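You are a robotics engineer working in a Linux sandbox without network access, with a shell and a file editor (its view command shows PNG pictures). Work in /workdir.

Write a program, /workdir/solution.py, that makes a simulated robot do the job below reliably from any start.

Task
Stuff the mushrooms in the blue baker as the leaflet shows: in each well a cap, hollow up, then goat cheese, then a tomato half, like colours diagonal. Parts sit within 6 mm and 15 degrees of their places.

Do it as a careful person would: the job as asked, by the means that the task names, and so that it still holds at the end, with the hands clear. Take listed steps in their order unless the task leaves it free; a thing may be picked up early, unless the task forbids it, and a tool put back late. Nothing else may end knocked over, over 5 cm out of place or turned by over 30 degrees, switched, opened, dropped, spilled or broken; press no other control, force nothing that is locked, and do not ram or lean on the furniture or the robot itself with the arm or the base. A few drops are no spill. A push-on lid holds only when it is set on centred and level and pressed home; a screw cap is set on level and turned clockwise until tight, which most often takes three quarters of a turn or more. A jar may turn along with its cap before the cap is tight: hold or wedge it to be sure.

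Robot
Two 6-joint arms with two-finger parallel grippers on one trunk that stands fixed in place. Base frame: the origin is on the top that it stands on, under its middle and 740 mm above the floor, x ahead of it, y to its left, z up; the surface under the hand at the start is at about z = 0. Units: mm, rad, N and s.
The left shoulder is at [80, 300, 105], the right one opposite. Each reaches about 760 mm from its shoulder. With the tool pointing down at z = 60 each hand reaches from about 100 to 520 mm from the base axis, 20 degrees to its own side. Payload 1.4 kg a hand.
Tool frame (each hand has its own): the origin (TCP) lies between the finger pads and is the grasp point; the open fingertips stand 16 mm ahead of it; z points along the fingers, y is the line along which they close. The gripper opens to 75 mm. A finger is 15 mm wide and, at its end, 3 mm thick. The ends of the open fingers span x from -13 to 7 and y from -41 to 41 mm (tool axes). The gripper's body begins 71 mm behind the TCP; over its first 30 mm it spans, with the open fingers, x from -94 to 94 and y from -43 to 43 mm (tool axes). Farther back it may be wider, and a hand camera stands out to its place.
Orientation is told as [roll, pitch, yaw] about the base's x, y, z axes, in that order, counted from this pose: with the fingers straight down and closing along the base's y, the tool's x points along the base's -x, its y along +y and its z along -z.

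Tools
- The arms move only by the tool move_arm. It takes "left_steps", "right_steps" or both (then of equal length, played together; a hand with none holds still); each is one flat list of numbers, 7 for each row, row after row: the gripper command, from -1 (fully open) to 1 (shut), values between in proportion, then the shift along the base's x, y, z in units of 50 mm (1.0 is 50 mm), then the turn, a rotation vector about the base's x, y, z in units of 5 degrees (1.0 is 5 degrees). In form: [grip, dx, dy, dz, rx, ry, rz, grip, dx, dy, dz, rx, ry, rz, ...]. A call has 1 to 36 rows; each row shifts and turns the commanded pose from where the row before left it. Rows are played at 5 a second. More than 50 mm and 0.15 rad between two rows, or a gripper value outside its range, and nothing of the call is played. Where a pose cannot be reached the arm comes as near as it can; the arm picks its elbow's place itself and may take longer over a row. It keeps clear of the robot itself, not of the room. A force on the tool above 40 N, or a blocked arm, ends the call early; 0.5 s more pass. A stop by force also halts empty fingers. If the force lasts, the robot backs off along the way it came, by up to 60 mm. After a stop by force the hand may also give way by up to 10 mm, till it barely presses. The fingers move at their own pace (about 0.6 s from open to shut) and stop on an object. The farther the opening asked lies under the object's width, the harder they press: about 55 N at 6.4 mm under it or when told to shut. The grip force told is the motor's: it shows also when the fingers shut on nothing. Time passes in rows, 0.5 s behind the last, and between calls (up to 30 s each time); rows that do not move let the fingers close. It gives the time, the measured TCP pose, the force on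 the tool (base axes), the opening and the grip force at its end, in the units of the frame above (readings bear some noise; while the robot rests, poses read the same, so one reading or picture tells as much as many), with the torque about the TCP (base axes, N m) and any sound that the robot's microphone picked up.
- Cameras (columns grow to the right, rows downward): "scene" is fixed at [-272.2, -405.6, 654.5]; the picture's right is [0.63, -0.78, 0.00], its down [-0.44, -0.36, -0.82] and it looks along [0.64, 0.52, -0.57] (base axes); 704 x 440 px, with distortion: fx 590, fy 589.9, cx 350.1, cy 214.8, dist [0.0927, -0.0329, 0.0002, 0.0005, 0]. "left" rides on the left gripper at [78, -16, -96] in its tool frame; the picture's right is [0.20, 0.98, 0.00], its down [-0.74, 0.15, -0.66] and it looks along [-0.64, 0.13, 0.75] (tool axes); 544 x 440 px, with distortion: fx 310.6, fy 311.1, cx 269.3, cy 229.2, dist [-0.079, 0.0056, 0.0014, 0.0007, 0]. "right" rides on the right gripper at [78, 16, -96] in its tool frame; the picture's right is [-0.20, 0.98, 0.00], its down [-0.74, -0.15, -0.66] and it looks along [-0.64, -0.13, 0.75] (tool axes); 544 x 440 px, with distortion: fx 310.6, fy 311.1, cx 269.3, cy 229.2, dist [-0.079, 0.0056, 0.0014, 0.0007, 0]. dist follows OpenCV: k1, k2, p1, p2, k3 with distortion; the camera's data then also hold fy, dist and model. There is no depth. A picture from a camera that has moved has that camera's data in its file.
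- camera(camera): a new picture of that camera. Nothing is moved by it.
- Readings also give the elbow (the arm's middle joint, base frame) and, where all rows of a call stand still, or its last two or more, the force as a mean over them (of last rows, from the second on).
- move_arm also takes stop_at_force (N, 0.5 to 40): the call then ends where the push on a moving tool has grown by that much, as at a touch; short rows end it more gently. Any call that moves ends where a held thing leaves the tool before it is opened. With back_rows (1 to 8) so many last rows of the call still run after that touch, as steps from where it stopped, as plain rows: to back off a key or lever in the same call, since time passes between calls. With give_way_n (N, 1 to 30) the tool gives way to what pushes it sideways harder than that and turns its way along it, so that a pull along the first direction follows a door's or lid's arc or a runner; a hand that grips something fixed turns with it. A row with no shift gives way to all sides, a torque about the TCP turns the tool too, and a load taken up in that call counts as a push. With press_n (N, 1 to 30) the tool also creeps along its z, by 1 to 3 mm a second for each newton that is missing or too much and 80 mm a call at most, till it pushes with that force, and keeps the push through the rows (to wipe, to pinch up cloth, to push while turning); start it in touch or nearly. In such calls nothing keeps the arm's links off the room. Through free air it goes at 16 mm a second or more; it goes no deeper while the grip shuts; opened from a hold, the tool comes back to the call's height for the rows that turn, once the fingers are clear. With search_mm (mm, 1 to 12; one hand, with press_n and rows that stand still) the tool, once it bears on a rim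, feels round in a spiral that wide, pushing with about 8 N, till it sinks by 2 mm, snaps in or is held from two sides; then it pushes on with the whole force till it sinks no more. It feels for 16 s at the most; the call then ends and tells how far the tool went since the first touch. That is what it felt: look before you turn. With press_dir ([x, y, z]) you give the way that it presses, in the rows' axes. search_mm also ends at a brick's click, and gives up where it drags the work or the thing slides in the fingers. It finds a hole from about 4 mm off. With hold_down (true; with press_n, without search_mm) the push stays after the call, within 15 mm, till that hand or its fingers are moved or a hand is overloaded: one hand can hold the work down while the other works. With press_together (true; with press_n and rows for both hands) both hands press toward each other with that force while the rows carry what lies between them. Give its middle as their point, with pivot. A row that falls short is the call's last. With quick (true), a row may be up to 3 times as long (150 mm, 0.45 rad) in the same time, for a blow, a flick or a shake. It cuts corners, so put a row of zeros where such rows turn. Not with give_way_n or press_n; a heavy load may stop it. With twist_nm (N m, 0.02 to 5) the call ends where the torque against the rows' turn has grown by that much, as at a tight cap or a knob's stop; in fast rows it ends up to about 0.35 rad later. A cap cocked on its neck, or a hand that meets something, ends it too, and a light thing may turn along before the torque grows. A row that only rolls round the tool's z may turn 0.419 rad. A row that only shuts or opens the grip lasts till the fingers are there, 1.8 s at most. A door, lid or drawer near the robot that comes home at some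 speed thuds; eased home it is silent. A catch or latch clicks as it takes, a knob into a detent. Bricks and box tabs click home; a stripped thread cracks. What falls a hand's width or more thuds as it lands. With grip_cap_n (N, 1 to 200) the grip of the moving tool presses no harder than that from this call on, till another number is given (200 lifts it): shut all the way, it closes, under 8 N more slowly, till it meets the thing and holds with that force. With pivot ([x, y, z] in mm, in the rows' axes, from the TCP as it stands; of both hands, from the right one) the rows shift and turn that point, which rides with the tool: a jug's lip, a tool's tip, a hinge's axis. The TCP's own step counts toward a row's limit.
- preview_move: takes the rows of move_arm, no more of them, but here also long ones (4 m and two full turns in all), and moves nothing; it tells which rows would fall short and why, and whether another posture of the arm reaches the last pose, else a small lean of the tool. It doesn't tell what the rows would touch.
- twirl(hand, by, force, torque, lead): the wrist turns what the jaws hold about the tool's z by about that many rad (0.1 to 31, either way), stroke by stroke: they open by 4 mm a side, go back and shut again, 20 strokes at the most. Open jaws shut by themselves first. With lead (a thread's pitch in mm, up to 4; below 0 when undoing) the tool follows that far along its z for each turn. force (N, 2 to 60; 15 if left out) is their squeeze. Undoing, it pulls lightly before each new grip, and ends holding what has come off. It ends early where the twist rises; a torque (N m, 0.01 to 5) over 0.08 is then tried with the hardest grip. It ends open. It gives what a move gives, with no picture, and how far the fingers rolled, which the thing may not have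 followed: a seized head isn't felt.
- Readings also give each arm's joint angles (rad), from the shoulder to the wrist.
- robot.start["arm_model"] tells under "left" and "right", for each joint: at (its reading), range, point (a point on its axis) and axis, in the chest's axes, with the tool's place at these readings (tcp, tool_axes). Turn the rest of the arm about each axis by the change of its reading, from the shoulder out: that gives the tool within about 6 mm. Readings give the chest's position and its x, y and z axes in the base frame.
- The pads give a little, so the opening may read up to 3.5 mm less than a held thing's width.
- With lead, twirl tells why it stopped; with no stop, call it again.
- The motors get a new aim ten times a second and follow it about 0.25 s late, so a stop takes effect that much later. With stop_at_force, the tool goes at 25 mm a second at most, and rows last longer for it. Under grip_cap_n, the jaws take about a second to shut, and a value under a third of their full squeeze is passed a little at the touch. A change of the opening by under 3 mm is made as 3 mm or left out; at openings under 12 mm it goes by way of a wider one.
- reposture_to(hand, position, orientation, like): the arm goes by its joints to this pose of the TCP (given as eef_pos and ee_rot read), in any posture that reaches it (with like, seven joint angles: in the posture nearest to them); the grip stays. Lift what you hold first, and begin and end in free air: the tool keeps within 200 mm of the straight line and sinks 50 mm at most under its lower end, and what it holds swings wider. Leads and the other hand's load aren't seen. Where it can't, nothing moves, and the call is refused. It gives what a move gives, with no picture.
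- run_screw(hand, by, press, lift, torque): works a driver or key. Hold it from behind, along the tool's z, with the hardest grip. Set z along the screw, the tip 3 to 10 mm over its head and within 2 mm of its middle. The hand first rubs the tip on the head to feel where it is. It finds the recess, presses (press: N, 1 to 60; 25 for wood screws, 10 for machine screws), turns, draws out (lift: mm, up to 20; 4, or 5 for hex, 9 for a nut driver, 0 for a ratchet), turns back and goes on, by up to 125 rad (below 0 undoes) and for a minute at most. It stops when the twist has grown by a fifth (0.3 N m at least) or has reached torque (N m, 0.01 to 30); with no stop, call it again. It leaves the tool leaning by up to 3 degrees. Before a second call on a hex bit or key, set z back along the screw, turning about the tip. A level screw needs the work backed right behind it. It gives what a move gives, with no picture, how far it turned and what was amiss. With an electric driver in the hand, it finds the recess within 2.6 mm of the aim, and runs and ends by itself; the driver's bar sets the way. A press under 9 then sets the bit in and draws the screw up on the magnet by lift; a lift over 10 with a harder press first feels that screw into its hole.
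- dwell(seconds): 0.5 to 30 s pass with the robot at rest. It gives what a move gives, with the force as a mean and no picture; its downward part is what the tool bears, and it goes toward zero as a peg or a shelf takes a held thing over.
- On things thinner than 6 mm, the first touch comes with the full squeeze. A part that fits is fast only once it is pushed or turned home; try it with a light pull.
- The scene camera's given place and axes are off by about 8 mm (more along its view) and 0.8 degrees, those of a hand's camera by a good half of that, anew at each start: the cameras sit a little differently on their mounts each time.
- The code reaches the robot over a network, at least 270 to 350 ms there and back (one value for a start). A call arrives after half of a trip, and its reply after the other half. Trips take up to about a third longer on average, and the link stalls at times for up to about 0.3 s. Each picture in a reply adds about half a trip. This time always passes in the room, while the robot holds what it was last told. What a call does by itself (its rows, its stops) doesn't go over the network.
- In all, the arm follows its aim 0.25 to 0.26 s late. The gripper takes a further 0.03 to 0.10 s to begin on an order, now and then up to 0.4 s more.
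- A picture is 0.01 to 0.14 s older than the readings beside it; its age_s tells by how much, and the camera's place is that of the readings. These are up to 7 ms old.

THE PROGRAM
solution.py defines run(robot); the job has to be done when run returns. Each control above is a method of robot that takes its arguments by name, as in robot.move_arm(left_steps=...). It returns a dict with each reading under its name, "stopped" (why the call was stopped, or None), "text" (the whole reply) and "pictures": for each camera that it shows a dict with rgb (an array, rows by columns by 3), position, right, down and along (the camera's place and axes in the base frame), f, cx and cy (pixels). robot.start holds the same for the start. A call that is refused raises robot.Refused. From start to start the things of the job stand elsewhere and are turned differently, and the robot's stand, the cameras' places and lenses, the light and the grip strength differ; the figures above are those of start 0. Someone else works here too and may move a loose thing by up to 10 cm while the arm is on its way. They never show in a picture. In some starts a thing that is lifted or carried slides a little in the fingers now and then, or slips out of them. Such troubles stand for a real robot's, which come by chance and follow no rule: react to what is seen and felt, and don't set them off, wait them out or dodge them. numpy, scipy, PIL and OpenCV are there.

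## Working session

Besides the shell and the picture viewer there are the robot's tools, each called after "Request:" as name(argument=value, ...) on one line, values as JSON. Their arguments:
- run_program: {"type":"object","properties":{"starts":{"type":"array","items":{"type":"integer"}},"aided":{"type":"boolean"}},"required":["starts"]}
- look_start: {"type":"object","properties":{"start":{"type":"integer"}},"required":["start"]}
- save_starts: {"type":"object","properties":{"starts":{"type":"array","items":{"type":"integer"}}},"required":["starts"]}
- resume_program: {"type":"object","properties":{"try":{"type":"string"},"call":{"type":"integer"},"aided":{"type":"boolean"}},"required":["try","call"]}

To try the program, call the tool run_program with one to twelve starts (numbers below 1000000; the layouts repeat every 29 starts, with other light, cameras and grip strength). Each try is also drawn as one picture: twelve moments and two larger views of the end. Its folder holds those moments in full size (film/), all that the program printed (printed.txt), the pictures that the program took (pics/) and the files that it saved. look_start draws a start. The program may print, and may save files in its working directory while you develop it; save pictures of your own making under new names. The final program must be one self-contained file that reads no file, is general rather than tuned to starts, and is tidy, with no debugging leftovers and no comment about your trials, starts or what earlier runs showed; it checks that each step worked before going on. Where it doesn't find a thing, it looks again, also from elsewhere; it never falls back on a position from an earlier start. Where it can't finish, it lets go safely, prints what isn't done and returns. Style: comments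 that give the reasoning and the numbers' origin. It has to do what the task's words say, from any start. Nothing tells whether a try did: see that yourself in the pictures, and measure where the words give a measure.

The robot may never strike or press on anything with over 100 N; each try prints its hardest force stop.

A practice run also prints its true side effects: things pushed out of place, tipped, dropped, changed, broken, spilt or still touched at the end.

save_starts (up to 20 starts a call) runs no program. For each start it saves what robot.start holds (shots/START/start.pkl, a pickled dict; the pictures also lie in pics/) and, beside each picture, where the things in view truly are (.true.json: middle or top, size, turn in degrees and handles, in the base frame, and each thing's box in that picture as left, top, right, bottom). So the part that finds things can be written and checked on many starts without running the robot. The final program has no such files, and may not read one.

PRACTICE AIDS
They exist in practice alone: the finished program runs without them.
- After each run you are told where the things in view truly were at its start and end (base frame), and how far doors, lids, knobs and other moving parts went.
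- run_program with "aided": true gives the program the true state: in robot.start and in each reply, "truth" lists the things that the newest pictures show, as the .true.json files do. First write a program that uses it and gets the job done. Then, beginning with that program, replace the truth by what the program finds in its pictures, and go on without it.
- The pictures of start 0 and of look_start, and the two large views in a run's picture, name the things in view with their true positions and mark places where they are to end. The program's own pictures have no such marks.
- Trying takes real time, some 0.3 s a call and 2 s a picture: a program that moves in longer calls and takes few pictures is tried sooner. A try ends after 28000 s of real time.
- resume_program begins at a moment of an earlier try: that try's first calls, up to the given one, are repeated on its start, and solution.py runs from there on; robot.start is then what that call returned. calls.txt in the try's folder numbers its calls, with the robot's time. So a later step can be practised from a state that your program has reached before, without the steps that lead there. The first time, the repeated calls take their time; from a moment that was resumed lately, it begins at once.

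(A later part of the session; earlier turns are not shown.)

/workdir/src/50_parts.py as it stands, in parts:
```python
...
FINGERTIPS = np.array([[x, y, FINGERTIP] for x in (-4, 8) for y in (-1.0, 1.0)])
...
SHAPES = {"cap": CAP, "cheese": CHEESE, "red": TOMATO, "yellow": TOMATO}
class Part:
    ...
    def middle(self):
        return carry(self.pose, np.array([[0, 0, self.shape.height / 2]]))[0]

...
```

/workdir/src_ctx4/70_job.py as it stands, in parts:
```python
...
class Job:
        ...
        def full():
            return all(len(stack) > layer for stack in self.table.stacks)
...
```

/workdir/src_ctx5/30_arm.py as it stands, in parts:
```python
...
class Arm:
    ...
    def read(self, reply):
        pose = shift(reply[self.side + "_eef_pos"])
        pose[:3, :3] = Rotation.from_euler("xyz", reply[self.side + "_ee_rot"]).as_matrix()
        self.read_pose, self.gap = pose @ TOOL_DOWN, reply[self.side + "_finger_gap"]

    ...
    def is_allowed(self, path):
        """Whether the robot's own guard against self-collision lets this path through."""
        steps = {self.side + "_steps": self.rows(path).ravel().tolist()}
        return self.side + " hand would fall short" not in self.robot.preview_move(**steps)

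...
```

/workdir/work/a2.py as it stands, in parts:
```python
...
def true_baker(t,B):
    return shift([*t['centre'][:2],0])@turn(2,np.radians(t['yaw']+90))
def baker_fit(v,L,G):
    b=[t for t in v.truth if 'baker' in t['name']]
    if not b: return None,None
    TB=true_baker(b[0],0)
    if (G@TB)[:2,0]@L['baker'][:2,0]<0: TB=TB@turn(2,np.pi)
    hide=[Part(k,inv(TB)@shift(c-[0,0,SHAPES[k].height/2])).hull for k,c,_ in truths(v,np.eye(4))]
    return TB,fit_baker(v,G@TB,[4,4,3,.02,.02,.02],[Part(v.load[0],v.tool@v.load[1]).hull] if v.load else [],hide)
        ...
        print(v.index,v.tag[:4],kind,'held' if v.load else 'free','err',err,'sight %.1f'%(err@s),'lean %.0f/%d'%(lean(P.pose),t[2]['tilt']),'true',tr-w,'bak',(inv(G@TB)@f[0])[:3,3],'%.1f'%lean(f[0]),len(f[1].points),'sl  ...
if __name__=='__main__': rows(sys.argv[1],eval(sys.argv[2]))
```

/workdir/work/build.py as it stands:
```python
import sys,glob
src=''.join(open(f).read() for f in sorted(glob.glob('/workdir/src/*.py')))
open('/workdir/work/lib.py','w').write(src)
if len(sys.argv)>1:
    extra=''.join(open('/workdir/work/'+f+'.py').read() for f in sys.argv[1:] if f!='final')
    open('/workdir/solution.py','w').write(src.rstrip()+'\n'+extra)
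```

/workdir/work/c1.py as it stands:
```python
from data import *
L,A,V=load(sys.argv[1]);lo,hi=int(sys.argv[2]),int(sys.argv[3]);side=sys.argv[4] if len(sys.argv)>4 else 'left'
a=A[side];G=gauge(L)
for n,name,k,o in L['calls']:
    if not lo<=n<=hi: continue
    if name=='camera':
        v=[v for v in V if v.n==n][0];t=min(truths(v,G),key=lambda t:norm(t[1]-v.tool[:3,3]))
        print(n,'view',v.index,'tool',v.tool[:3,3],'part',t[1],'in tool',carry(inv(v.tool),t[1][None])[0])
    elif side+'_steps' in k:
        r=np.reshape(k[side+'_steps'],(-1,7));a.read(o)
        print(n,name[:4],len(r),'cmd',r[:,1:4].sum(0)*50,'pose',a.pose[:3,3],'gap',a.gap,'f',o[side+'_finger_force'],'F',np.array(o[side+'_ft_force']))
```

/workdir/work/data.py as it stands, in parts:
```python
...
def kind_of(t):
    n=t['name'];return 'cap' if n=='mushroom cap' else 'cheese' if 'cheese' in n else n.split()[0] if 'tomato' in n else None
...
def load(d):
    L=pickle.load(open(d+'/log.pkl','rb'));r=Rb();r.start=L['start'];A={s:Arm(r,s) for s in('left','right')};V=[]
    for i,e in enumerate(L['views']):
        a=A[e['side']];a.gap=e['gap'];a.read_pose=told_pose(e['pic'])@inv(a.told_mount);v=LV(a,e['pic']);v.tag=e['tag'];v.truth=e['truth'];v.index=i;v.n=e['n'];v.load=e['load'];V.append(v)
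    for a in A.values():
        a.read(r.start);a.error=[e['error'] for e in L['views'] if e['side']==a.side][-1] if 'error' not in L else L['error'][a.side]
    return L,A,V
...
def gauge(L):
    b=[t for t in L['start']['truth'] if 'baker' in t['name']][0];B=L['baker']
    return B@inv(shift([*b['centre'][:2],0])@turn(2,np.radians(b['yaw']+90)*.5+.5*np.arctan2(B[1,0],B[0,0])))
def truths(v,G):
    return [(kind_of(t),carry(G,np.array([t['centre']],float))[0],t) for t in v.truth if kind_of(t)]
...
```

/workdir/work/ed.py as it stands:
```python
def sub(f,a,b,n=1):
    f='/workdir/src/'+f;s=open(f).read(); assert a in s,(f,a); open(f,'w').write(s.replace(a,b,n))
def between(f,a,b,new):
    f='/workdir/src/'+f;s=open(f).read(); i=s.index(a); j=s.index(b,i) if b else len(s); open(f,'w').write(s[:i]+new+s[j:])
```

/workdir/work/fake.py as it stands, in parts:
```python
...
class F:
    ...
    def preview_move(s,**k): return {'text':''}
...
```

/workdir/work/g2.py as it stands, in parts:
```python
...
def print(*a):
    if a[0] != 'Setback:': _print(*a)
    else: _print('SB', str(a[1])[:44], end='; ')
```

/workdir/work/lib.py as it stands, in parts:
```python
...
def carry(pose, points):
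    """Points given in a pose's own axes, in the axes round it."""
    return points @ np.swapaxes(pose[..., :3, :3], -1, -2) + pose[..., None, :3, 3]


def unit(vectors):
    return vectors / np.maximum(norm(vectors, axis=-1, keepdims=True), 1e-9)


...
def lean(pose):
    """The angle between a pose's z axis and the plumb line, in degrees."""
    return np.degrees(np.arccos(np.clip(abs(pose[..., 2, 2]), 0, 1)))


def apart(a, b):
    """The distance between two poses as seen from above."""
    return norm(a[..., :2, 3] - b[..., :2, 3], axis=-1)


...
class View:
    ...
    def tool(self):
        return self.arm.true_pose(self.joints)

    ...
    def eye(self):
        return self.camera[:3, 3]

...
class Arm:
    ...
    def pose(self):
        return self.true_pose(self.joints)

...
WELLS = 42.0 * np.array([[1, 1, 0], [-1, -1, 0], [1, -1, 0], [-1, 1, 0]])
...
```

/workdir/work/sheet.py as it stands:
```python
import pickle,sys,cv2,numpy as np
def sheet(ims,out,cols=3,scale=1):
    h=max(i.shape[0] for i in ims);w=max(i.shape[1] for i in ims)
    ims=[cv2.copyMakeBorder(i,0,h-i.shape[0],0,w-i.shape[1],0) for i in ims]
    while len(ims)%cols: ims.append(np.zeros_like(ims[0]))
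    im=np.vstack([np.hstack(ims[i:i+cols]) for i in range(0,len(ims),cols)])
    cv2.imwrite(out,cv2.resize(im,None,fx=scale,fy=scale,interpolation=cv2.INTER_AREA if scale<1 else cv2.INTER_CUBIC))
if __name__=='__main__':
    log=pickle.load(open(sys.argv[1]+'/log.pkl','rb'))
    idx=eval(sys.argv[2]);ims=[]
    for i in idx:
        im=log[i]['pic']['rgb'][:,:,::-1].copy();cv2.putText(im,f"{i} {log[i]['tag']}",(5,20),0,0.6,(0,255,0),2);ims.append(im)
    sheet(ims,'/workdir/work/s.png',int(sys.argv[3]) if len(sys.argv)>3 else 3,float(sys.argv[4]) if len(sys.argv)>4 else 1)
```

```bash
cd /workdir/work; python3 - <<'E'
from ed import *
sub('30_arm.py','not in self.robot.preview_move(**steps)','not in self.robot.preview_move(**steps)["text"]')
E
python3 build.py devlog g2; grep -rh "fall short" /workdir/runs/*/printed.txt /workdir/runs/*/notes.txt 2>/dev/null | head -3; grep -l "fall short" /workdir/work/*.py; cat > ok.py <<'E'
"""judge a finished aided run from the last truth that shows the baker; list setbacks"""
from data import *
for d in sorted(glob.glob('../runs/'+sys.argv[1]+'*')):
    N=open(d+'/notes.txt').read().split('\n');print(d[8:],[x[8:50] for x in N if x.startswith('RECOVER')],'picks',sum(x.startswith('PICK') for x in N),'short',sum(x.startswith('SHORT') for x in N))
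E
```

```text
dict_keys(['stopped', 'text', 'left hand would fall short', 'truth', 'pictures']) left hand would fall short: row 1 (row 1: joint 4 at its end (1 is at the shoulder); short by 287.0 mm and 0.0 rad; no clear posture reaches the last pose from here)
/workdir/work/lib.py
```

Request:
run_program(starts=[54,56,50,53], aided=true)

```text
start 54: the program ran to its end; ended at 755 s after 488 calls; force stops 0; side effects: none; picture: runs/021_start54/film.png
truly, at the start (base frame, mm): blue mushroom baker middle [330.0, 180.0, 8.0], turned -90.0 degrees; mushroom cap middle [309.0, 530.0, 12.0], turned 69.0 degrees; goat cheese round middle [282.0, -103.0, 10.0], turned -140.0 degrees; red tomato half middle [457.0, 35.0, 18.0], turned 8.0 degrees; mushroom cap middle [410.0, 284.0, 22.0], turned 135.0 degrees; goat cheese round middle [80.0, 47.0, 10.0], turned -90.0 degrees; yellow tomato half middle [350.0, -113.0, 11.0], turned -103.0 degrees; mushroom cap middle [299.0, 303.0, 24.0], turned 6.0 degrees; goat cheese round middle [372.0, 13.0, 17.0], turned 48.0 degrees; yellow tomato half middle [457.0, -148.0, 11.0], turned 70.0 degrees; mushroom cap middle [165.0, 167.0, 12.0], turned -156.0 degrees; goat cheese round middle [161.0, 306.0, 10.0], turned -124.0 degrees; red tomato half middle [153.0, -65.0, 11.0], turned -109.0 degrees; yellow probe lead middle [377.0, -289.0, 2.0]; red-tied lamb shank middle [393.0, -387.0, 32.0], turned 0.0 degrees; small maple board middle [344.0, 386.0, 6.0], turned -90.0 degrees
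truly, at the end (base frame, mm): blue mushroom baker middle [329.0, 180.0, 8.0], turned -90.0 degrees; mushroom cap middle [286.0, 142.0, 18.0], turned -30.0 degrees; goat cheese round middle [373.0, 222.0, 31.0], turned -95.0 degrees; red tomato half middle [372.0, 222.0, 52.0], turned 22.0 degrees; mushroom cap middle [371.0, 142.0, 18.0], turned 118.0 degrees; goat cheese round middle [287.0, 141.0, 31.0], turned -57.0 degrees; yellow tomato half middle [286.0, 222.0, 52.0], turned -61.0 degrees; mushroom cap middle [288.0, 222.0, 18.0], turned -8.0 degrees; goat cheese round middle [371.0, 140.0, 31.0], turned 63.0 degrees; yellow tomato half middle [372.0, 140.0, 52.0], turned -110.0 degrees; mushroom cap middle [372.0, 222.0, 18.0], turned -156.0 degrees; goat cheese round middle [287.0, 223.0, 31.0], turned -110.0 degrees; red tomato half middle [288.0, 140.0, 52.0], turned -108.0 degrees; yellow probe middle [247.0, -310.0, 6.0], turned 90.0 degrees; small maple board middle [344.0, 386.0, 6.0], turned -90.0 degrees; yellow plug middle [231.0, -270.0, 6.0], turned 90.0 degrees
SB the yellow wasn't seen where it lay; SB the yellow wasn't seen where it lay; All four mushrooms are stuffed.
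cpu 38 views 118

start 56: the program ran to its end; ended at 771 s after 531 calls; force stops 0; side effects: none; picture: runs/021_start56/film.png
truly, at the start (base frame, mm): blue mushroom baker middle [362.0, 167.0, 8.0], turned -91.0 degrees; mushroom cap middle [394.0, 286.0, 18.0], turned 115.0 degrees; goat cheese round middle [227.0, -79.0, 17.0], turned 40.0 degrees; red tomato half middle [342.0, -128.0, 11.0], turned -180.0 degrees; mushroom cap middle [277.0, 313.0, 24.0], turned -4.0 degrees; goat cheese round middle [268.0, -139.0, 10.0], turned 172.0 degrees; yellow tomato half middle [210.0, 201.0, 11.0], turned 84.0 degrees; mushroom cap middle [168.0, 296.0, 12.0], turned 97.0 degrees; goat cheese round middle [560.0, -78.0, 10.0], turned 170.0 degrees; yellow tomato half middle [316.0, 33.0, 18.0], turned -114.0 degrees; goat cheese round middle [400.0, 27.0, 17.0], turned 103.0 degrees; red tomato half middle [448.0, -162.0, 11.0], turned 178.0 degrees; yellow probe lead middle [377.0, -289.0, 2.0]; red-tied lamb shank middle [393.0, -387.0, 32.0], turned 0.0 degrees; red probe lead middle [377.0, -209.0, 2.0]; small maple board middle [330.0, 388.0, 6.0], turned -90.0 degrees
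truly, at the end (base frame, mm): blue mushroom baker middle [362.0, 167.0, 8.0], turned -91.0 degrees; mushroom cap middle [320.0, 205.0, 18.0], turned 123.0 degrees; goat cheese round middle [319.0, 125.0, 31.0], turned 69.0 degrees; red tomato half middle [405.0, 206.0, 52.0], turned -151.0 degrees; mushroom cap middle [319.0, 125.0, 18.0], turned -34.0 degrees; goat cheese round middle [405.0, 205.0, 31.0], turned -129.0 degrees; yellow tomato half middle [404.0, 124.0, 52.0], turned 68.0 degrees; mushroom cap middle [403.0, 122.0, 18.0], turned 111.0 degrees; goat cheese round middle [321.0, 209.0, 35.0], turned -175.0 degrees; yellow tomato half middle [319.0, 204.0, 55.0], turned -82.0 degrees; mushroom cap middle [406.0, 204.0, 18.0], turned -105.0 degrees; goat cheese round middle [404.0, 122.0, 31.0], turned 102.0 degrees; red tomato half middle [319.0, 127.0, 52.0], turned -124.0 degrees; yellow probe middle [247.0, -310.0, 6.0], turned 90.0 degrees; small maple board middle [330.0, 388.0, 6.0], turned -90.0 degrees; red-tied lamb shank middle [393.0, -387.0, 32.0], turned 0.0 degrees
SB the baker wasn't seen where it stood; SB the baker wasn't seen where it stood; SB the baker wasn't seen where it stood; SB the yellow sits askew; All four mushrooms are stuffed.
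cpu 40 views 135

start 50: the program ran to its end; ended at 741 s after 494 calls; force stops 0; side effects: none; picture: runs/021_start50/film.png
truly, at the start (base frame, mm): blue mushroom baker middle [325.0, 176.0, 8.0], turned -89.0 degrees; mushroom cap middle [220.0, 268.0, 15.0], turned 165.0 degrees; goat cheese round middle [112.0, -130.0, 10.0], turned 159.0 degrees; red tomato half middle [459.0, -40.0, 18.0], turned 161.0 degrees; mushroom cap middle [442.0, 357.0, 18.0], turned 23.0 degrees; goat cheese round middle [578.0, -42.0, 10.0], turned -48.0 degrees; yellow tomato half middle [109.0, -2.0, 11.0], turned -102.0 degrees; mushroom cap middle [181.0, 489.0, 12.0], turned -75.0 degrees; goat cheese round middle [327.0, -82.0, 17.0], turned 27.0 degrees; yellow tomato half middle [373.0, -154.0, 11.0], turned 74.0 degrees; mushroom cap middle [200.0, 70.0, 16.0], turned 117.0 degrees; goat cheese round middle [489.0, -154.0, 10.0], turned 43.0 degrees; red tomato half middle [406.0, -73.0, 18.0], turned -110.0 degrees; yellow probe lead middle [377.0, -289.0, 2.0]; red-tied lamb shank middle [393.0, -387.0, 32.0], turned 0.0 degrees; red probe lead middle [377.0, -209.0, 2.0]
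truly, at the end (base frame, mm): blue mushroom baker middle [324.0, 176.0, 8.0], turned -89.0 degrees; mushroom cap middle [282.0, 217.0, 18.0], turned 166.0 degrees; goat cheese round middle [283.0, 216.0, 31.0], turned -144.0 degrees; red tomato half middle [282.0, 133.0, 52.0], turned -153.0 degrees; mushroom cap middle [283.0, 134.0, 18.0], turned 117.0 degrees; goat cheese round middle [283.0, 134.0, 31.0], turned -137.0 degrees; yellow tomato half middle [366.0, 133.0, 52.0], turned -55.0 degrees; mushroom cap middle [365.0, 219.0, 18.0], turned 1.0 degrees; goat cheese round middle [367.0, 134.0, 31.0], turned 43.0 degrees; yellow tomato half middle [283.0, 215.0, 52.0], turned 105.0 degrees; mushroom cap middle [366.0, 134.0, 18.0], turned 135.0 degrees; goat cheese round middle [366.0, 218.0, 31.0], turned 119.0 degrees; red tomato half middle [367.0, 219.0, 52.0], turned -63.0 degrees; yellow probe middle [247.0, -310.0, 6.0], turned 90.0 degrees; small maple board middle [306.0, 394.0, 6.0], turned -78.0 degrees; yellow plug middle [231.0, -270.0, 6.0], turned 90.0 degrees
All four mushrooms are stuffed.
cpu 37 views 124

start 53: the program ran to its end; ended at 805 s after 505 calls; force stops 0; side effects: none; picture: runs/021_start53/film.png
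truly, at the start (base frame, mm): blue mushroom baker middle [330.0, 180.0, 8.0], turned -90.0 degrees; mushroom cap middle [361.0, 477.0, 24.0], turned -169.0 degrees; goat cheese round middle [516.0, -112.0, 10.0], turned -33.0 degrees; red tomato half middle [183.0, -55.0, 14.0], turned -169.0 degrees; mushroom cap middle [326.0, 297.0, 19.0], turned -23.0 degrees; goat cheese round middle [285.0, -5.0, 17.0], turned -62.0 degrees; yellow tomato half middle [115.0, 176.0, 11.0], turned 158.0 degrees; mushroom cap middle [225.0, 247.0, 17.0], turned -140.0 degrees; goat cheese round middle [460.0, 33.0, 17.0], turned -42.0 degrees; yellow tomato half middle [256.0, -92.0, 15.0], turned -126.0 degrees; mushroom cap middle [483.0, 440.0, 12.0], turned -92.0 degrees; goat cheese round middle [334.0, -96.0, 14.0], turned -171.0 degrees; red tomato half middle [146.0, 83.0, 11.0], turned 54.0 degrees; yellow probe lead middle [377.0, -289.0, 2.0]; red-tied lamb shank middle [393.0, -387.0, 32.0], turned 0.0 degrees; red probe lead middle [377.0, -209.0, 2.0]
truly, at the end (base frame, mm): blue mushroom baker middle [330.0, 180.0, 8.0], turned -90.0 degrees; mushroom cap middle [288.0, 137.0, 18.0], turned 116.0 degrees; goat cheese round middle [289.0, 222.0, 31.0], turned 12.0 degrees; red tomato half middle [372.0, 222.0, 52.0], turned -79.0 degrees; mushroom cap middle [372.0, 139.0, 18.0], turned -41.0 degrees; goat cheese round middle [372.0, 139.0, 31.0], turned -31.0 degrees; yellow tomato half middle [287.0, 222.0, 52.0], turned -98.0 degrees; mushroom cap middle [288.0, 222.0, 18.0], turned -126.0 degrees; goat cheese round middle [372.0, 223.0, 31.0], turned 4.0 degrees; yellow tomato half middle [372.0, 138.0, 52.0], turned -48.0 degrees; mushroom cap middle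 [373.0, 222.0, 18.0], turned 178.0 degrees; goat cheese round middle [288.0, 138.0, 31.0], turned -112.0 degrees; red tomato half middle [287.0, 139.0, 52.0], turned 9.0 degrees; yellow probe middle [247.0, -310.0, 6.0], turned 90.0 degrees; small maple board middle [341.0, 396.0, 6.0], turned -94.0 degrees; red-tied lamb shank middle [393.0, -387.0, 32.0], turned 0.0 degrees
All four mushrooms are stuffed.
cpu 37 views 127
```

```bash
cd /workdir/work; export OMP_NUM_THREADS=1 OPENBLAS_NUM_THREADS=1
cat > d1.py <<'E'
"""each delivery into a well: error of the last held fit in the baker, true offset before and after release"""
from a2 import *
def one(d):
    L,A,V=load(d);G=gauge(L);out=[]
    for i,(v,e) in enumerate(zip(V,L['views'])):
        if not(v.tag=='deliver' and v.load and i+1<len(V) and V[i+1].tag=='examine' and not V[i+1].load): continue
        kind=v.load[0];fit=e['fits'][0][2];P=Part(kind,fit if fit is not None else e['fits'][0][1])
        if apart(P.pose,L['baker'])>120: continue
        TB,f=baker_fit(v,L,G)
        if TB is None: continue
        def true(v,TB): 
            t=min([t for t in truths(v,np.eye(4)) if t[0]==kind],key=lambda t:norm(t[1]-P.middle));c=carry(inv(TB),t[1][None])[0];return c,t[2]['tilt']
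        c,t0=true(v,TB);w=WELLS[norm(WELLS[:,:2]-c[:2],axis=1).argmin()];c2,t1=true(V[i+1],TB)
        s=unit(P.middle-v.eye);h=unit(inv(TB)[:3,:3]@s*[1,1,0]);ax=lambda q:np.array([q@h,np.cross([0,0,1],h)@q,q[2]])
        seat={'cap':6,'cheese':21}.get(kind,41)+P.shape.height/2
        err=ax(carry(inv(f[0]),P.middle[None])[0]-c) if f else None
        out.append(f'{i:3} {kind[:4]} sl{np.degrees(np.arccos(-s[2])):.0f} gap{v.gap:.0f} {"FAIL" if fit is None else ""} fit-err {err} lean {lean(P.pose):.0f}/{t0} held {ax(c-w-[0,0,seat])} after {ax(c2-w-[0,0,seat])} t{t1}')
    return out
if __name__=='__main__':
    for d in sorted(glob.glob('../runs/'+sys.argv[1]+'*')):
        print(d[8:]);print('\n'.join(x for x in one(d) if len(sys.argv)<3 or any(k in x for k in sys.argv[2].split(','))).replace('[ ','[').replace('  ',' '))
E
python3 d1.py 021
```

```text
021_start50
 26 cap sl32 gap55 fit-err [-0.8 0.9 0.8] lean 2/0 held [0.2 -0.3 6.9] after [0.2 -0.3 -0.1] t0
 35 cap sl30 gap55 fit-err [0.6 0.8 -2.1] lean 1/2 held [-0.3 -1.4 5.9] after [-0.9 0.5 -0.1] t0
 42 cap sl10 gap56 fit-err [0.2 0.3 0.2] lean 6/4 held [-0.6 0.5 3.9] after [-0.6 0.5 -0.1] t0
 51 cap sl31 gap54 fit-err [-0.4 0.3 0.4] lean 1/1 held [0.6 -0.5 2.9] after [0.1 0.4 -0.1] t0
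 59 chee sl23 gap32 fit-err [-0.1 -0.4 -0.1] lean 3/1 held [-0.9 0.5 6. ] after [-0.7 -0.4 0. ] t0
 68 chee sl7 gap32 fit-err [-0.5 0.8 -1.7] lean 3/1 held [-0.6 -1.7 7. ] after [0.8 0.1 0. ] t0
 83 chee sl24 gap32 fit-err [-0.2 -0.6 2. ] lean 7/1 held [-1.3 0.1 6. ] after [0.9 0.5 0. ] t0
 90 chee sl23 gap32 fit-err [-0.2 0.3 0.3] lean 1/2 held [-1.3 -0.6 9. ] after [-1.4 -1.6 0. ] t0
 98 red sl20 gap25 fit-err [-0.8 0.2 0.6] lean 2/1 held [0.6 0.5 1.5] after [0.6 0.5 0.5] t0
107 red sl25 gap25 fit-err [1.4 0.4 -1.8] lean 2/2 held [-2.4 0.3 5.5] after [-0.6 1.7 0.5] t0
114 yell sl24 gap25 fit-err [1.3 0.2 -3.4] lean 4/2 held [-1.8 -1.2 7.5] after [-1.7 0.8 0.5] t0
121 yell sl17 gap26 fit-err [1.4 -0.2 -3.7] lean 5/1 held [-2.8 -0.5 7.5] after [-2.8 -0.5 0.5] t0
021_start53
 26 cap sl24 gap55 fit-err [0.5 -0.5 -0.5] lean 3/2 held [-1.2 0.7 3.9] after [0.  0. -0.1] t0
 35 cap sl14 gap56 fit-err [0.3 0.2 1.1] lean 1/3 held [0. 0. 5.9] after [1. -0.1 -0.1] t0
 42 cap sl23 gap56 fit-err [-1.  0.1 1.7] lean 1/0 held [1.4 -0.4 5.9] after [0.9 0.5 -0.1] t0
 50 cap sl30 gap55 fit-err [1.1 -0.5 -0.8] lean 4/2 held [-0.8 -0.5 4.9] after [0.5 -0.8 -0.1] t0
 58 chee sl22 gap32 fit-err [0.3 -0.3 -0.7] lean 4/1 held [0. 0. 5.] after [1. 0. 0.] t0
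 65 chee sl22 gap32 fit-err [0.4 0.4 -0.7] lean 0/1 held [-1. 0. 9.] after [-1. 0. 0.] t0
 74 chee sl33 gap34 fit-err [-0.1 0.1 -1. ] lean 2/2 held [0.9 -0.4 9. ] after [0. 0. 0.] t0
 87 chee sl29 gap32 fit-err [0.9 0.1 -1.5] lean 1/1 held [-0.9 -0.5 4. ] after [-0.5 0.9 0. ] t0
 95 red sl24 gap26 fit-err [0.  0.2 -0.1] lean 4/0 held [0. 0. 3.5] after [-0.4 -1.3 0.5] t0
102 yell sl24 gap26 fit-err [-0.3 -0.7 0. ] lean 2/1 held [0. 0. 3.5] after [0. 1. 0.5] t0
110 red sl30 gap25 fit-err [4.1 -0.6 -5.6] lean 6/17 held [-2.9 0.7 9.5] after [0. 0. 0.5] t0
124 yell sl23 gap26 fit-err [0.3 -0. -1.8] lean 1/1 held [0. 0. 5.5] after [0. 0. 0.5] t0
021_start54
 26 cap sl23 gap55 fit-err [0. -0.7 -0.4] lean 0/1 held [0.4 0.9 5.9] after [0.  0. -0.1] t0
 33 cap sl23 gap56 fit-err [1.5 0.8 -3.7] lean 12/11 held [-2.  0.3 11.9] after [2.8 -1.5 -0.1] t0
 40 cap sl22 gap56 fit-err [-0.1 -0.1 -1.4] lean 1/0 held [-0.4 0.9 5.9] after [0.4 -0.9 -0.1] t0
 47 cap sl16 gap55 fit-err [0. -0.2 -0.7] lean 4/1 held [0. 0. 4.9] after [0.  0. -0.1] t0
 57 chee sl22 gap32 fit-err [0.8 0.1 -1. ] lean 1/1 held [-1.3 0.6 6. ] after [-1.9 -0.7 0. ] t0
 64 chee sl22 gap32 fit-err [-0.4 0.3 0. ] lean 4/0 held [1. 0.1 4. ] after [1. 0.1 0. ] t0
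 71 chee sl15 gap32 fit-err [0. -0.4 0.2] lean 2/1 held [0.4 0.9 9. ] after [2.8 -1.1 0. ] t0
 78 chee sl29 gap32 fit-err [0.6 -0.3 -1.7] lean 3/1 held [0. 0. 10.] after [-0.6 -1.9 0. ] t0
 86 red sl23 gap26 fit-err [1.3 0.3 -3.1] lean 5/1 held [-0.1 1.  7.5] after [-0.1 1.  0.5] t0
 97 red sl30 gap25 fit-err [1.4 -0.1 -1.4] lean 5/1 held [-2.2 -0.5 5.5] after [-2.2 -0.5 0.5] t0
104 yell sl11 gap25 fit-err [0.9 -0.9 -1.4] lean 2/2 held [-0.9 -0.5 2.5] after [-2.2 -0.2 0.5] t0
115 yell sl23 gap26 fit-err [1.5 -0.7 -1.4] lean 5/1 held [-0.5 1.3 5.5] after [0.4 0.9 0.5] t0
021_start56
 26 cap sl41 gap54 fit-err [-0.4 0.1 -0.3] lean 1/1 held [-0.1 0.4 3.9] after [1.2 0.8 -0.1] t0
 35 cap sl24 gap53 fit-err [0.4 0.4 -0.7] lean 3/0 held [-0.1 -0.4 3.9] after [0.8 0.1 -0.1] t0
 43 cap sl24 gap55 fit-err [1.2 -0.6 -1.6] lean 3/0 held [-2.5 0.7 6.9] after [-2.3 -0.3 -0.1] t0
 52 cap sl24 gap56 fit-err [0.2 -0.1 -0.1] lean 1/0 held [-0.4 0.7 7.9] after [-0.2 -0.3 -0.1] t0
 60 chee sl23 gap32 fit-err [0.4 -0.5 -0.7] lean 3/1 held [-1.3 0.3 7. ] after [-2.3 -0.7 0. ] t0
 67 chee sl22 gap32 fit-err [0.3 -0.5 -0.3] lean 4/1 held [-0.7 1.3 4. ] after [-0.7 0.3 0. ] t0
 89 chee sl79 gap32 fit-err [-1.1 0.1 -0.6] lean 5/5 held [1.3 -0.1 8. ] after [-0.7 -0.4 5. ] t18
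 99 chee sl24 gap32 fit-err [-0.1 0.1 -1. ] lean 2/2 held [3.1 0.9 9. ] after [3.1 0.9 0. ] t0
109 yell sl25 gap26 fit-err [-0.4 0.3 -2.2] lean 6/15 held [-0.1 -0.8 5.5] after [5.8 0.5 3.5] t16
118 yell sl25 gap26 fit-err [-0.7 0.6 -1.7] lean 4/0 held [0.3 -0.2 4.5] after [0.1 0.8 0.5] t0
125 red sl23 gap26 fit-err [1.  0.2 -1.9] lean 3/1 held [-2.5 -0.6 5.5] after [-2.3 0.3 0.5] t0
132 red sl23 gap25 fit-err [-1.5 -0.  0.7] lean 5/0 held [1.3 0.2 4.5] after [0.7 -1.1 0.5] t0
```

```bash
cd /workdir/work; export OMP_NUM_THREADS=1 OPENBLAS_NUM_THREADS=1
cat > d2.py <<'E'
"""changes of placed parts and the baker over time"""
from a2 import *
def one(d):
    L=pickle.load(open(d+'/log.pkl','rb'));last={};out=[]
    for i,e in enumerate(L['views']):
        b=[t for t in e['truth'] or [] if 'baker' in t['name']]
        if not b: continue
        TB=true_baker(b[0],0)
        for t in e['truth']:
            k=kind_of(t)
            if not k: continue
            c=carry(inv(TB),np.array([t['centre']],float))[0];w=norm(WELLS[:,:2]-c[:2],axis=1).argmin();o=c-WELLS[w]-[0,0,{'cap':18,'cheese':31}.get(k,51.5)]
            if norm(o[:2])>15 or o[2]>12 or (e['load'] and e['load'][0]==k and o[2]>1.5): continue
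            if (k,w) in last and (norm(o-last[k,w][0])>1.9 or abs(t['tilt']-last[k,w][1])>3): out.append(f"v{i}({e['tag'][:4]}) {k}{w} {last[k,w][0].round()}->{o.round()} t{t['tilt']}");last[k,w]=o,t['tilt']
            last.setdefault((k,w),(o,t['tilt']))
    return out
if __name__=='__main__':
    for d in sorted(glob.glob('../runs/'+sys.argv[1]+'*')): print(d[8:],' | '.join(one(d)).replace('[ ','[').replace('  ',' ').replace('.',''))
E
python3 d2.py 02; python3 data.py ../runs/021_start56 "[80,81,82,88,89,90]" 3 0.9; grep -n "RECOVER\|DELIVER" ../runs/021_start56/notes.txt | sed -n 7,16p;  python3 - <<'E'
import pickle
L=pickle.load(open('../runs/021_start56/log.pkl','rb'));print([(i,e['n'],e['tag'][:6]) for i,e in enumerate(L['views'])][74:92])
E
```

```text
020_start43 v49(exam) cap2 [-0 1 1]->[-0 -1 0] t0 | v66(exam) cap1 [-8 -3 2]->[1 0 0] t0
020_start50 
020_start54 
020_start56 
021_start50 
021_start53 
021_start54 v72(exam) cap1 [0 0 0]->[-1 4 0] t0
021_start56 v81(find) cap0 [0 -0 0]->[1 -5 0] t0 | v85(find) cap3 [1 -1 0]->[-1 -5 0] t0 | v107(deli) cheese3 [0 -1 5]->[0 0 5] t14
79:DELIVER 272 right
84:RECOVER 291 the baker wasn't seen where it stood
85:DELIVER 292 right
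90:RECOVER 313 the baker wasn't seen where it stood
91:DELIVER 314 right
95:RECOVER 328 the baker wasn't seen where it stood
96:DELIVER 329 right
115:DELIVER 368 left
135:DELIVER 407 left
144:RECOVER 427 the yellow sits askew
[(74, 284, 'delive'), (75, 288, 'delive'), (76, 291, 'find_b'), (77, 294, 'delive'), (78, 302, 'delive'), (79, 307, 'delive'), (80, 310, 'delive'), (81, 313, 'find_b'), (82, 317, 'delive'), (83, 320, 'delive'), (84, 325, 'delive'), (85, 328, 'find_b'), (86, 331, 'delive'), (87, 335, 'delive'), (88, 342, 'delive'), (89, 345, 'delive'), (90, 351, 'examin'), (91, 354, 'inspec')]
```

View /workdir/work/s.png

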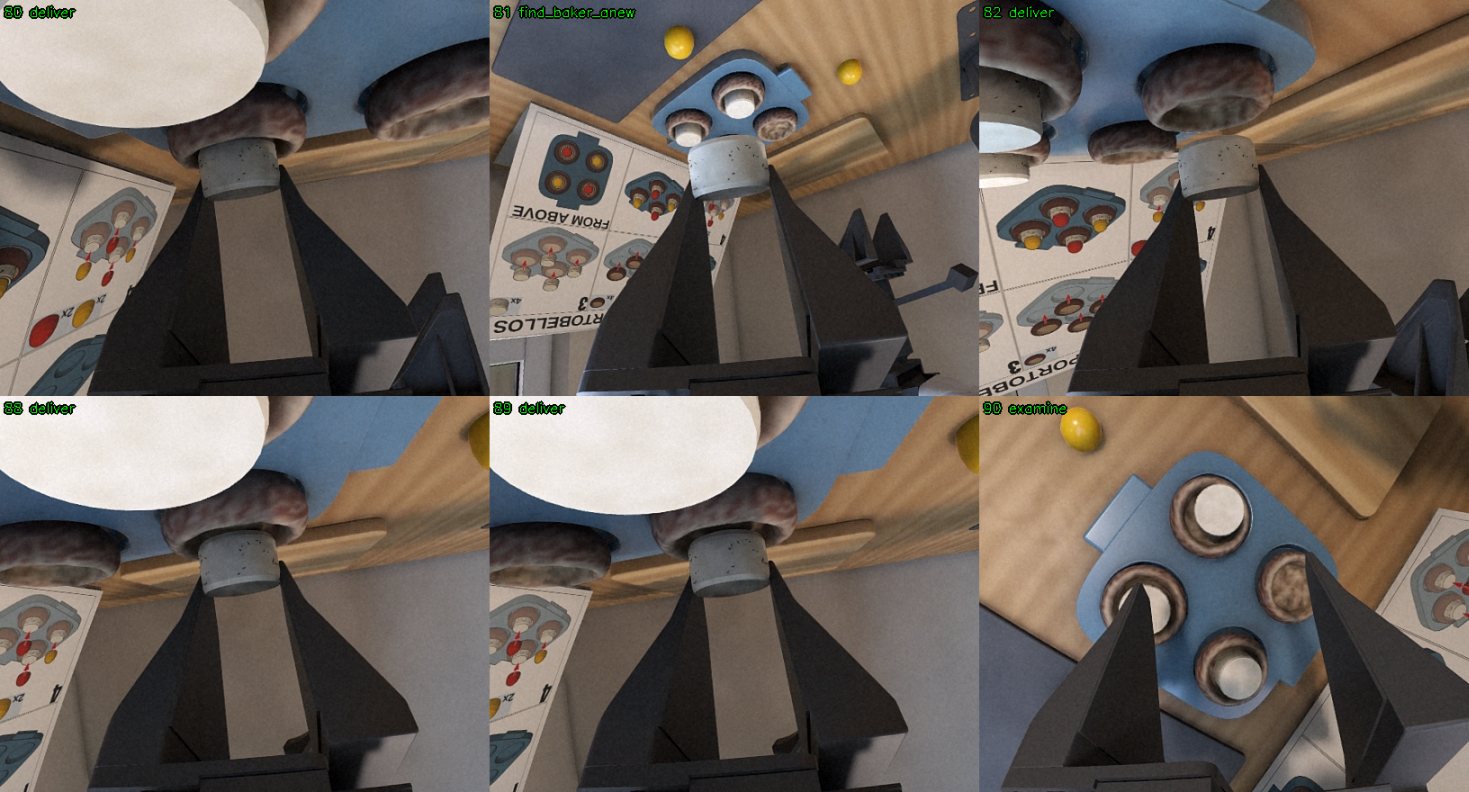

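```bash
cd /workdir/work; export OMP_NUM_THREADS=1 OPENBLAS_NUM_THREADS=1
cat > d3.py <<'E'
"""per pick: tips over the part's underside by (calibrated pose + truth) at the shut and by the held fit; at release: tips over seat"""
from a2 import *
def one(d):
    L,A,V=load(d);G=gauge(L);out=[]
    calls=L['calls']
    for n,name,k,o in calls:
        if 'grip_cap_n' not in k: continue
        side='left' if 'left_steps' in k else 'right';a=A[side];a.read(o)
        nxt=[(v,e) for v,e in zip(V,L['views']) if v.n>n][:1];prev=[(v,e) for v,e in zip(V,L['views']) if v.n<n][-1]
        if not nxt or not nxt[0][0].load: continue
        v,e=nxt[0];kind=v.load[0];t=min([t for t in truths(prev[0],G) if t[0]==kind],key=lambda t:norm(t[1]-a.pose[:3,3]))
        mid=carry(inv(a.pose),t[1][None])[0];h=min([t for t in truths(v,G) if t[0]==kind],key=lambda t:norm(t[1]-v.tool[:3,3]))
        mid2=carry(inv(v.tool),h[1][None])[0];fit=e['fits'][0][2]
        f=Part(kind,inv(v.tool)@fit).middle if fit is not None else np.full(3,np.nan)
        tips=carry(a.pose,FINGERTIPS*[1,a.gap/2,1])[:,2].min()-(t[1][2]-SHAPES[kind].height/2)
        out.append((kind,tips,*mid[[0,2]],*mid2[[0,2]],*Part(*v.load).middle[[0,2]],*f[[0,2]],lean(a.pose),t[2]['tilt']))
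    return out
if __name__=='__main__':
    for d in sorted(glob.glob('../runs/'+sys.argv[1]+'*')):
        print(d[8:])
        for x in one(d):
            if x[0] in sys.argv[2]: print(x[0][:4],'tips %.1f | at shut %.1f %.1f | carried %.1f %.1f | believed %.1f %.1f | fit %.1f %.1f | lean %.0f t%d'%x[1:])
E
python3 d3.py 021 cheese
```

```text
021_start50
chee tips 13.0 | at shut 1.0 21.5 | carried 3.1 17.6 | believed -0.1 18.6 | fit 0.0 16.3 | lean 15 t0
chee tips 9.0 | at shut -1.0 18.0 | carried -1.9 19.2 | believed -3.6 19.3 | fit -4.2 19.8 | lean 37 t0
chee tips 9.1 | at shut 1.0 16.8 | carried 0.7 18.4 | believed 0.2 18.8 | fit -0.9 19.0 | lean 8 t0
chee tips 12.0 | at shut 0.6 20.3 | carried -1.4 17.2 | believed 1.3 19.3 | fit -1.1 17.8 | lean 15 t0
chee tips 11.1 | at shut 3.3 20.1 | carried 8.0 14.0 | believed 2.2 16.2 | fit 4.7 14.3 | lean 15 t0
021_start53
chee tips 11.9 | at shut 0.6 20.2 | carried 1.4 18.2 | believed 0.0 19.2 | fit 0.1 18.0 | lean 15 t0
chee tips 8.8 | at shut -0.5 16.7 | carried 1.1 14.4 | believed -0.1 16.1 | fit 0.7 15.8 | lean 15 t0
chee tips 12.3 | at shut 1.8 21.0 | carried 2.4 16.7 | believed 1.9 19.4 | fit 1.2 18.1 | lean 15 t17
chee tips 6.0 | at shut 1.8 15.2 | carried 1.3 17.9 | believed 0.7 17.2 | fit -0.0 17.3 | lean 22 t0
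chee tips 10.2 | at shut 0.3 17.8 | carried 2.0 15.0 | believed 0.1 17.1 | fit 1.3 17.5 | lean 7 t0
021_start54
chee tips 9.8 | at shut 0.9 18.2 | carried 0.2 15.8 | believed 1.4 17.3 | fit 0.9 16.6 | lean 15 t0
chee tips 8.5 | at shut 1.0 16.9 | carried 0.5 17.1 | believed 0.9 16.7 | fit 0.9 16.0 | lean 15 t0
chee tips 9.0 | at shut 2.2 18.6 | carried 4.0 16.3 | believed -0.3 17.8 | fit 1.8 16.8 | lean 22 t0
chee tips 9.8 | at shut 3.2 17.8 | carried 5.1 12.6 | believed 0.7 15.2 | fit 2.3 13.5 | lean 8 t0
021_start56
chee tips 8.7 | at shut 2.4 17.4 | carried 3.1 18.0 | believed 0.4 16.1 | fit 0.8 15.8 | lean 15 t0
chee tips 13.1 | at shut 3.4 22.3 | carried 3.9 19.6 | believed 0.0 19.8 | fit 1.5 19.0 | lean 15 t0
chee tips 6.3 | at shut 8.1 11.7 | carried 13.6 12.5 | believed 7.0 16.0 | fit 8.4 15.0 | lean 45 t0
chee tips 10.3 | at shut -0.7 18.1 | carried -0.9 14.6 | believed 0.7 17.5 | fit 0.0 16.0 | lean 15 t0
```

```bash
cd /workdir/work; export OMP_NUM_THREADS=1 OPENBLAS_NUM_THREADS=1
python3 - <<'E'
import pickle
L=pickle.load(open('../runs/021_start54/log.pkl','rb'));print([(i,e['n'],e['tag'][:6]) for i,e in enumerate(L['views'])][68:74])
E
python3 c1.py ../runs/021_start54 262 277 left | cut -c1-150; python3 a2.py ../runs/021_start54 "range(69,73)";  python3 data.py ../runs/021_start54 "[69,70,71,72]" 2 1
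```

```text
[(68, 268, 'pick'), (69, 274, 'delive'), (70, 282, 'delive'), (71, 286, 'delive'), (72, 292, 'examin'), (73, 294, 'examin')]
262 view 66 tool [108.9  86.1  90.8] part [78.  47.6 10. ] in tool [ 1.6 -5.6 94.6]
69 deli cheese held err [ 0.5  1.2 -1.4] sight 1.6 lean 2/1 true [-3. -4. 59.] bak [-0.6  0.7 -0.2] 0.4 142 sl 15
70 deli cheese held err [ 0.5  0.4 -1. ] sight 1.0 lean 2/1 true [-1. -1. 50.] bak [-0.   2.  -0.1] 0.4 144 sl 15
71 deli cheese held err [0.4 0.2 0.2] sight -0.2 lean 2/1 true [-1.  0. 40.] bak [-0.3  0.7  0.2] 0.3 141 sl 15
72 exam cheese free err [ 0.2  0.4 -0.1] sight 0.0 lean 1/0 true [ 0.  3. 31.] bak [ 0.1  1.2 -0.6] 0.4 196 sl 8Traceback (most recent call last):
  File "/workdir/work/c1.py", line 10, in <module>
    r=np.reshape(k[side+'_steps'],(-1,7));a.read(o)
                                          ~~~~~~^^^
  File "/workdir/work/lib.py", line 249, in read
    pose = shift(reply[self.side + "_eef_pos"])
                 ~~~~~^^^^^^^^^^^^^^^^^^^^^^^^
KeyError: 'left_eef_pos'
```

View /workdir/work/s.png

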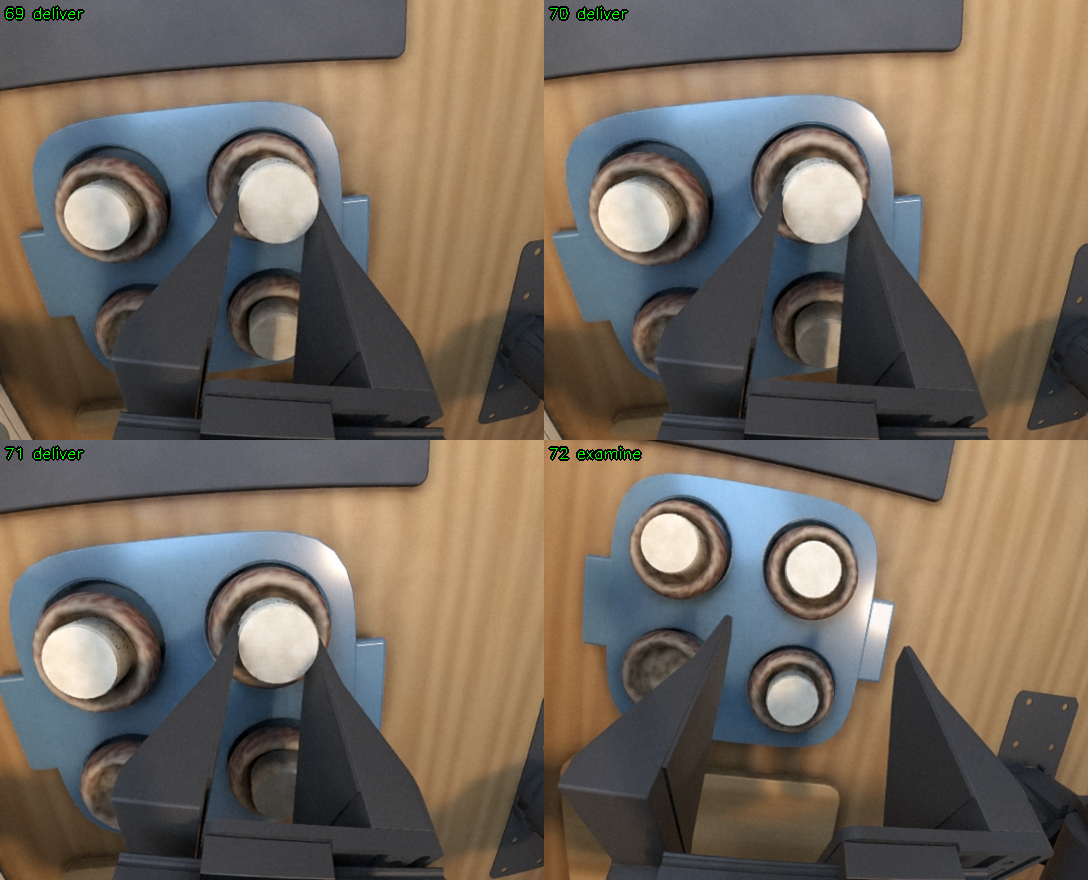

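```bash
cd /workdir/work; export OMP_NUM_THREADS=1 OPENBLAS_NUM_THREADS=1
sed -i "s/elif side+'_steps' in k:/elif side+'_steps' in k and name=='move_arm':/" c1.py; python3 c1.py ../runs/021_start54 282 292 left | cut -c1-150; python3 - <<'E'
from data import *
L,A,V=load('../runs/021_start54');v=V[71];print(v.tool);print(carry(v.tool,FINGERTIPS*[1,16,1]))
E
```

```text
282 view 70 tool [287.6 147.8  63. ] part [283.9 137.8  50. ] in tool [ 4.9  0.9 16.1]
283 move 1 cmd [0.5 0.8 1.3] pose [288.1 148.1  64.2] gap 31.8 f 4.9 F [ 1.9 -0.2  0. ]
284 move 2 cmd [ -0.1   0.5 -10.1] pose [288.4 148.4  57.9] gap 31.8 f 5.5 F [ 1.1 -0.3  0.1]
285 move 1 cmd [-0.5  0.2 -3. ] pose [288.4 148.1  54.1] gap 31.8 f 5.8 F [ 0.7 -0.2  0.5]
286 view 71 tool [286.9 147.5  53.8] part [283.9 138.8  40. ] in tool [ 3.3  0.6 16.3]
287 move 3 cmd [ 0.5  0.1 -4.7] pose [289.3 148.4  48. ] gap 31.8 f 5.1 F [ 1.7 -0.7  0.9]
288 move 1 cmd [0. 0. 0.] pose [290.  148.   48.1] gap 41.8 f 0.0 F [-0.8  0.1 -0.3]
289 move 4 cmd [ 0.1 -0.  15. ] pose [286.6 147.4  61.3] gap 41.8 f 0.1 F [-1.9  1.  -2.3]
290 move 4 cmd [ 4.3 12.6 32.5] pose [292.  159.9  95.2] gap 41.8 f 0.1 F [-1.6 -0.2 -1.3]
291 move 3 cmd [-7.2 26.3 14.6] pose [284.9 187.5 109.9] gap 74.8 f 0.1 F [4.6 0.  1.7]
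292 view 72 tool [283.8 187.8 109. ] part [284.8 223.8  31. ] in tool [-69.8  -0.4  50.2]
[[ -0.2  -1.   -0.1 286.9]
 [ -0.9   0.3  -0.4 147.5]
 [  0.4   0.   -0.9  53.8]
 [  0.    0.    0.    1. ]]
[[301.6 140.9  36.4]
 [270.6 149.   36.7]
 [298.8 130.1  41. ]
 [267.8 138.2  41.3]]
```

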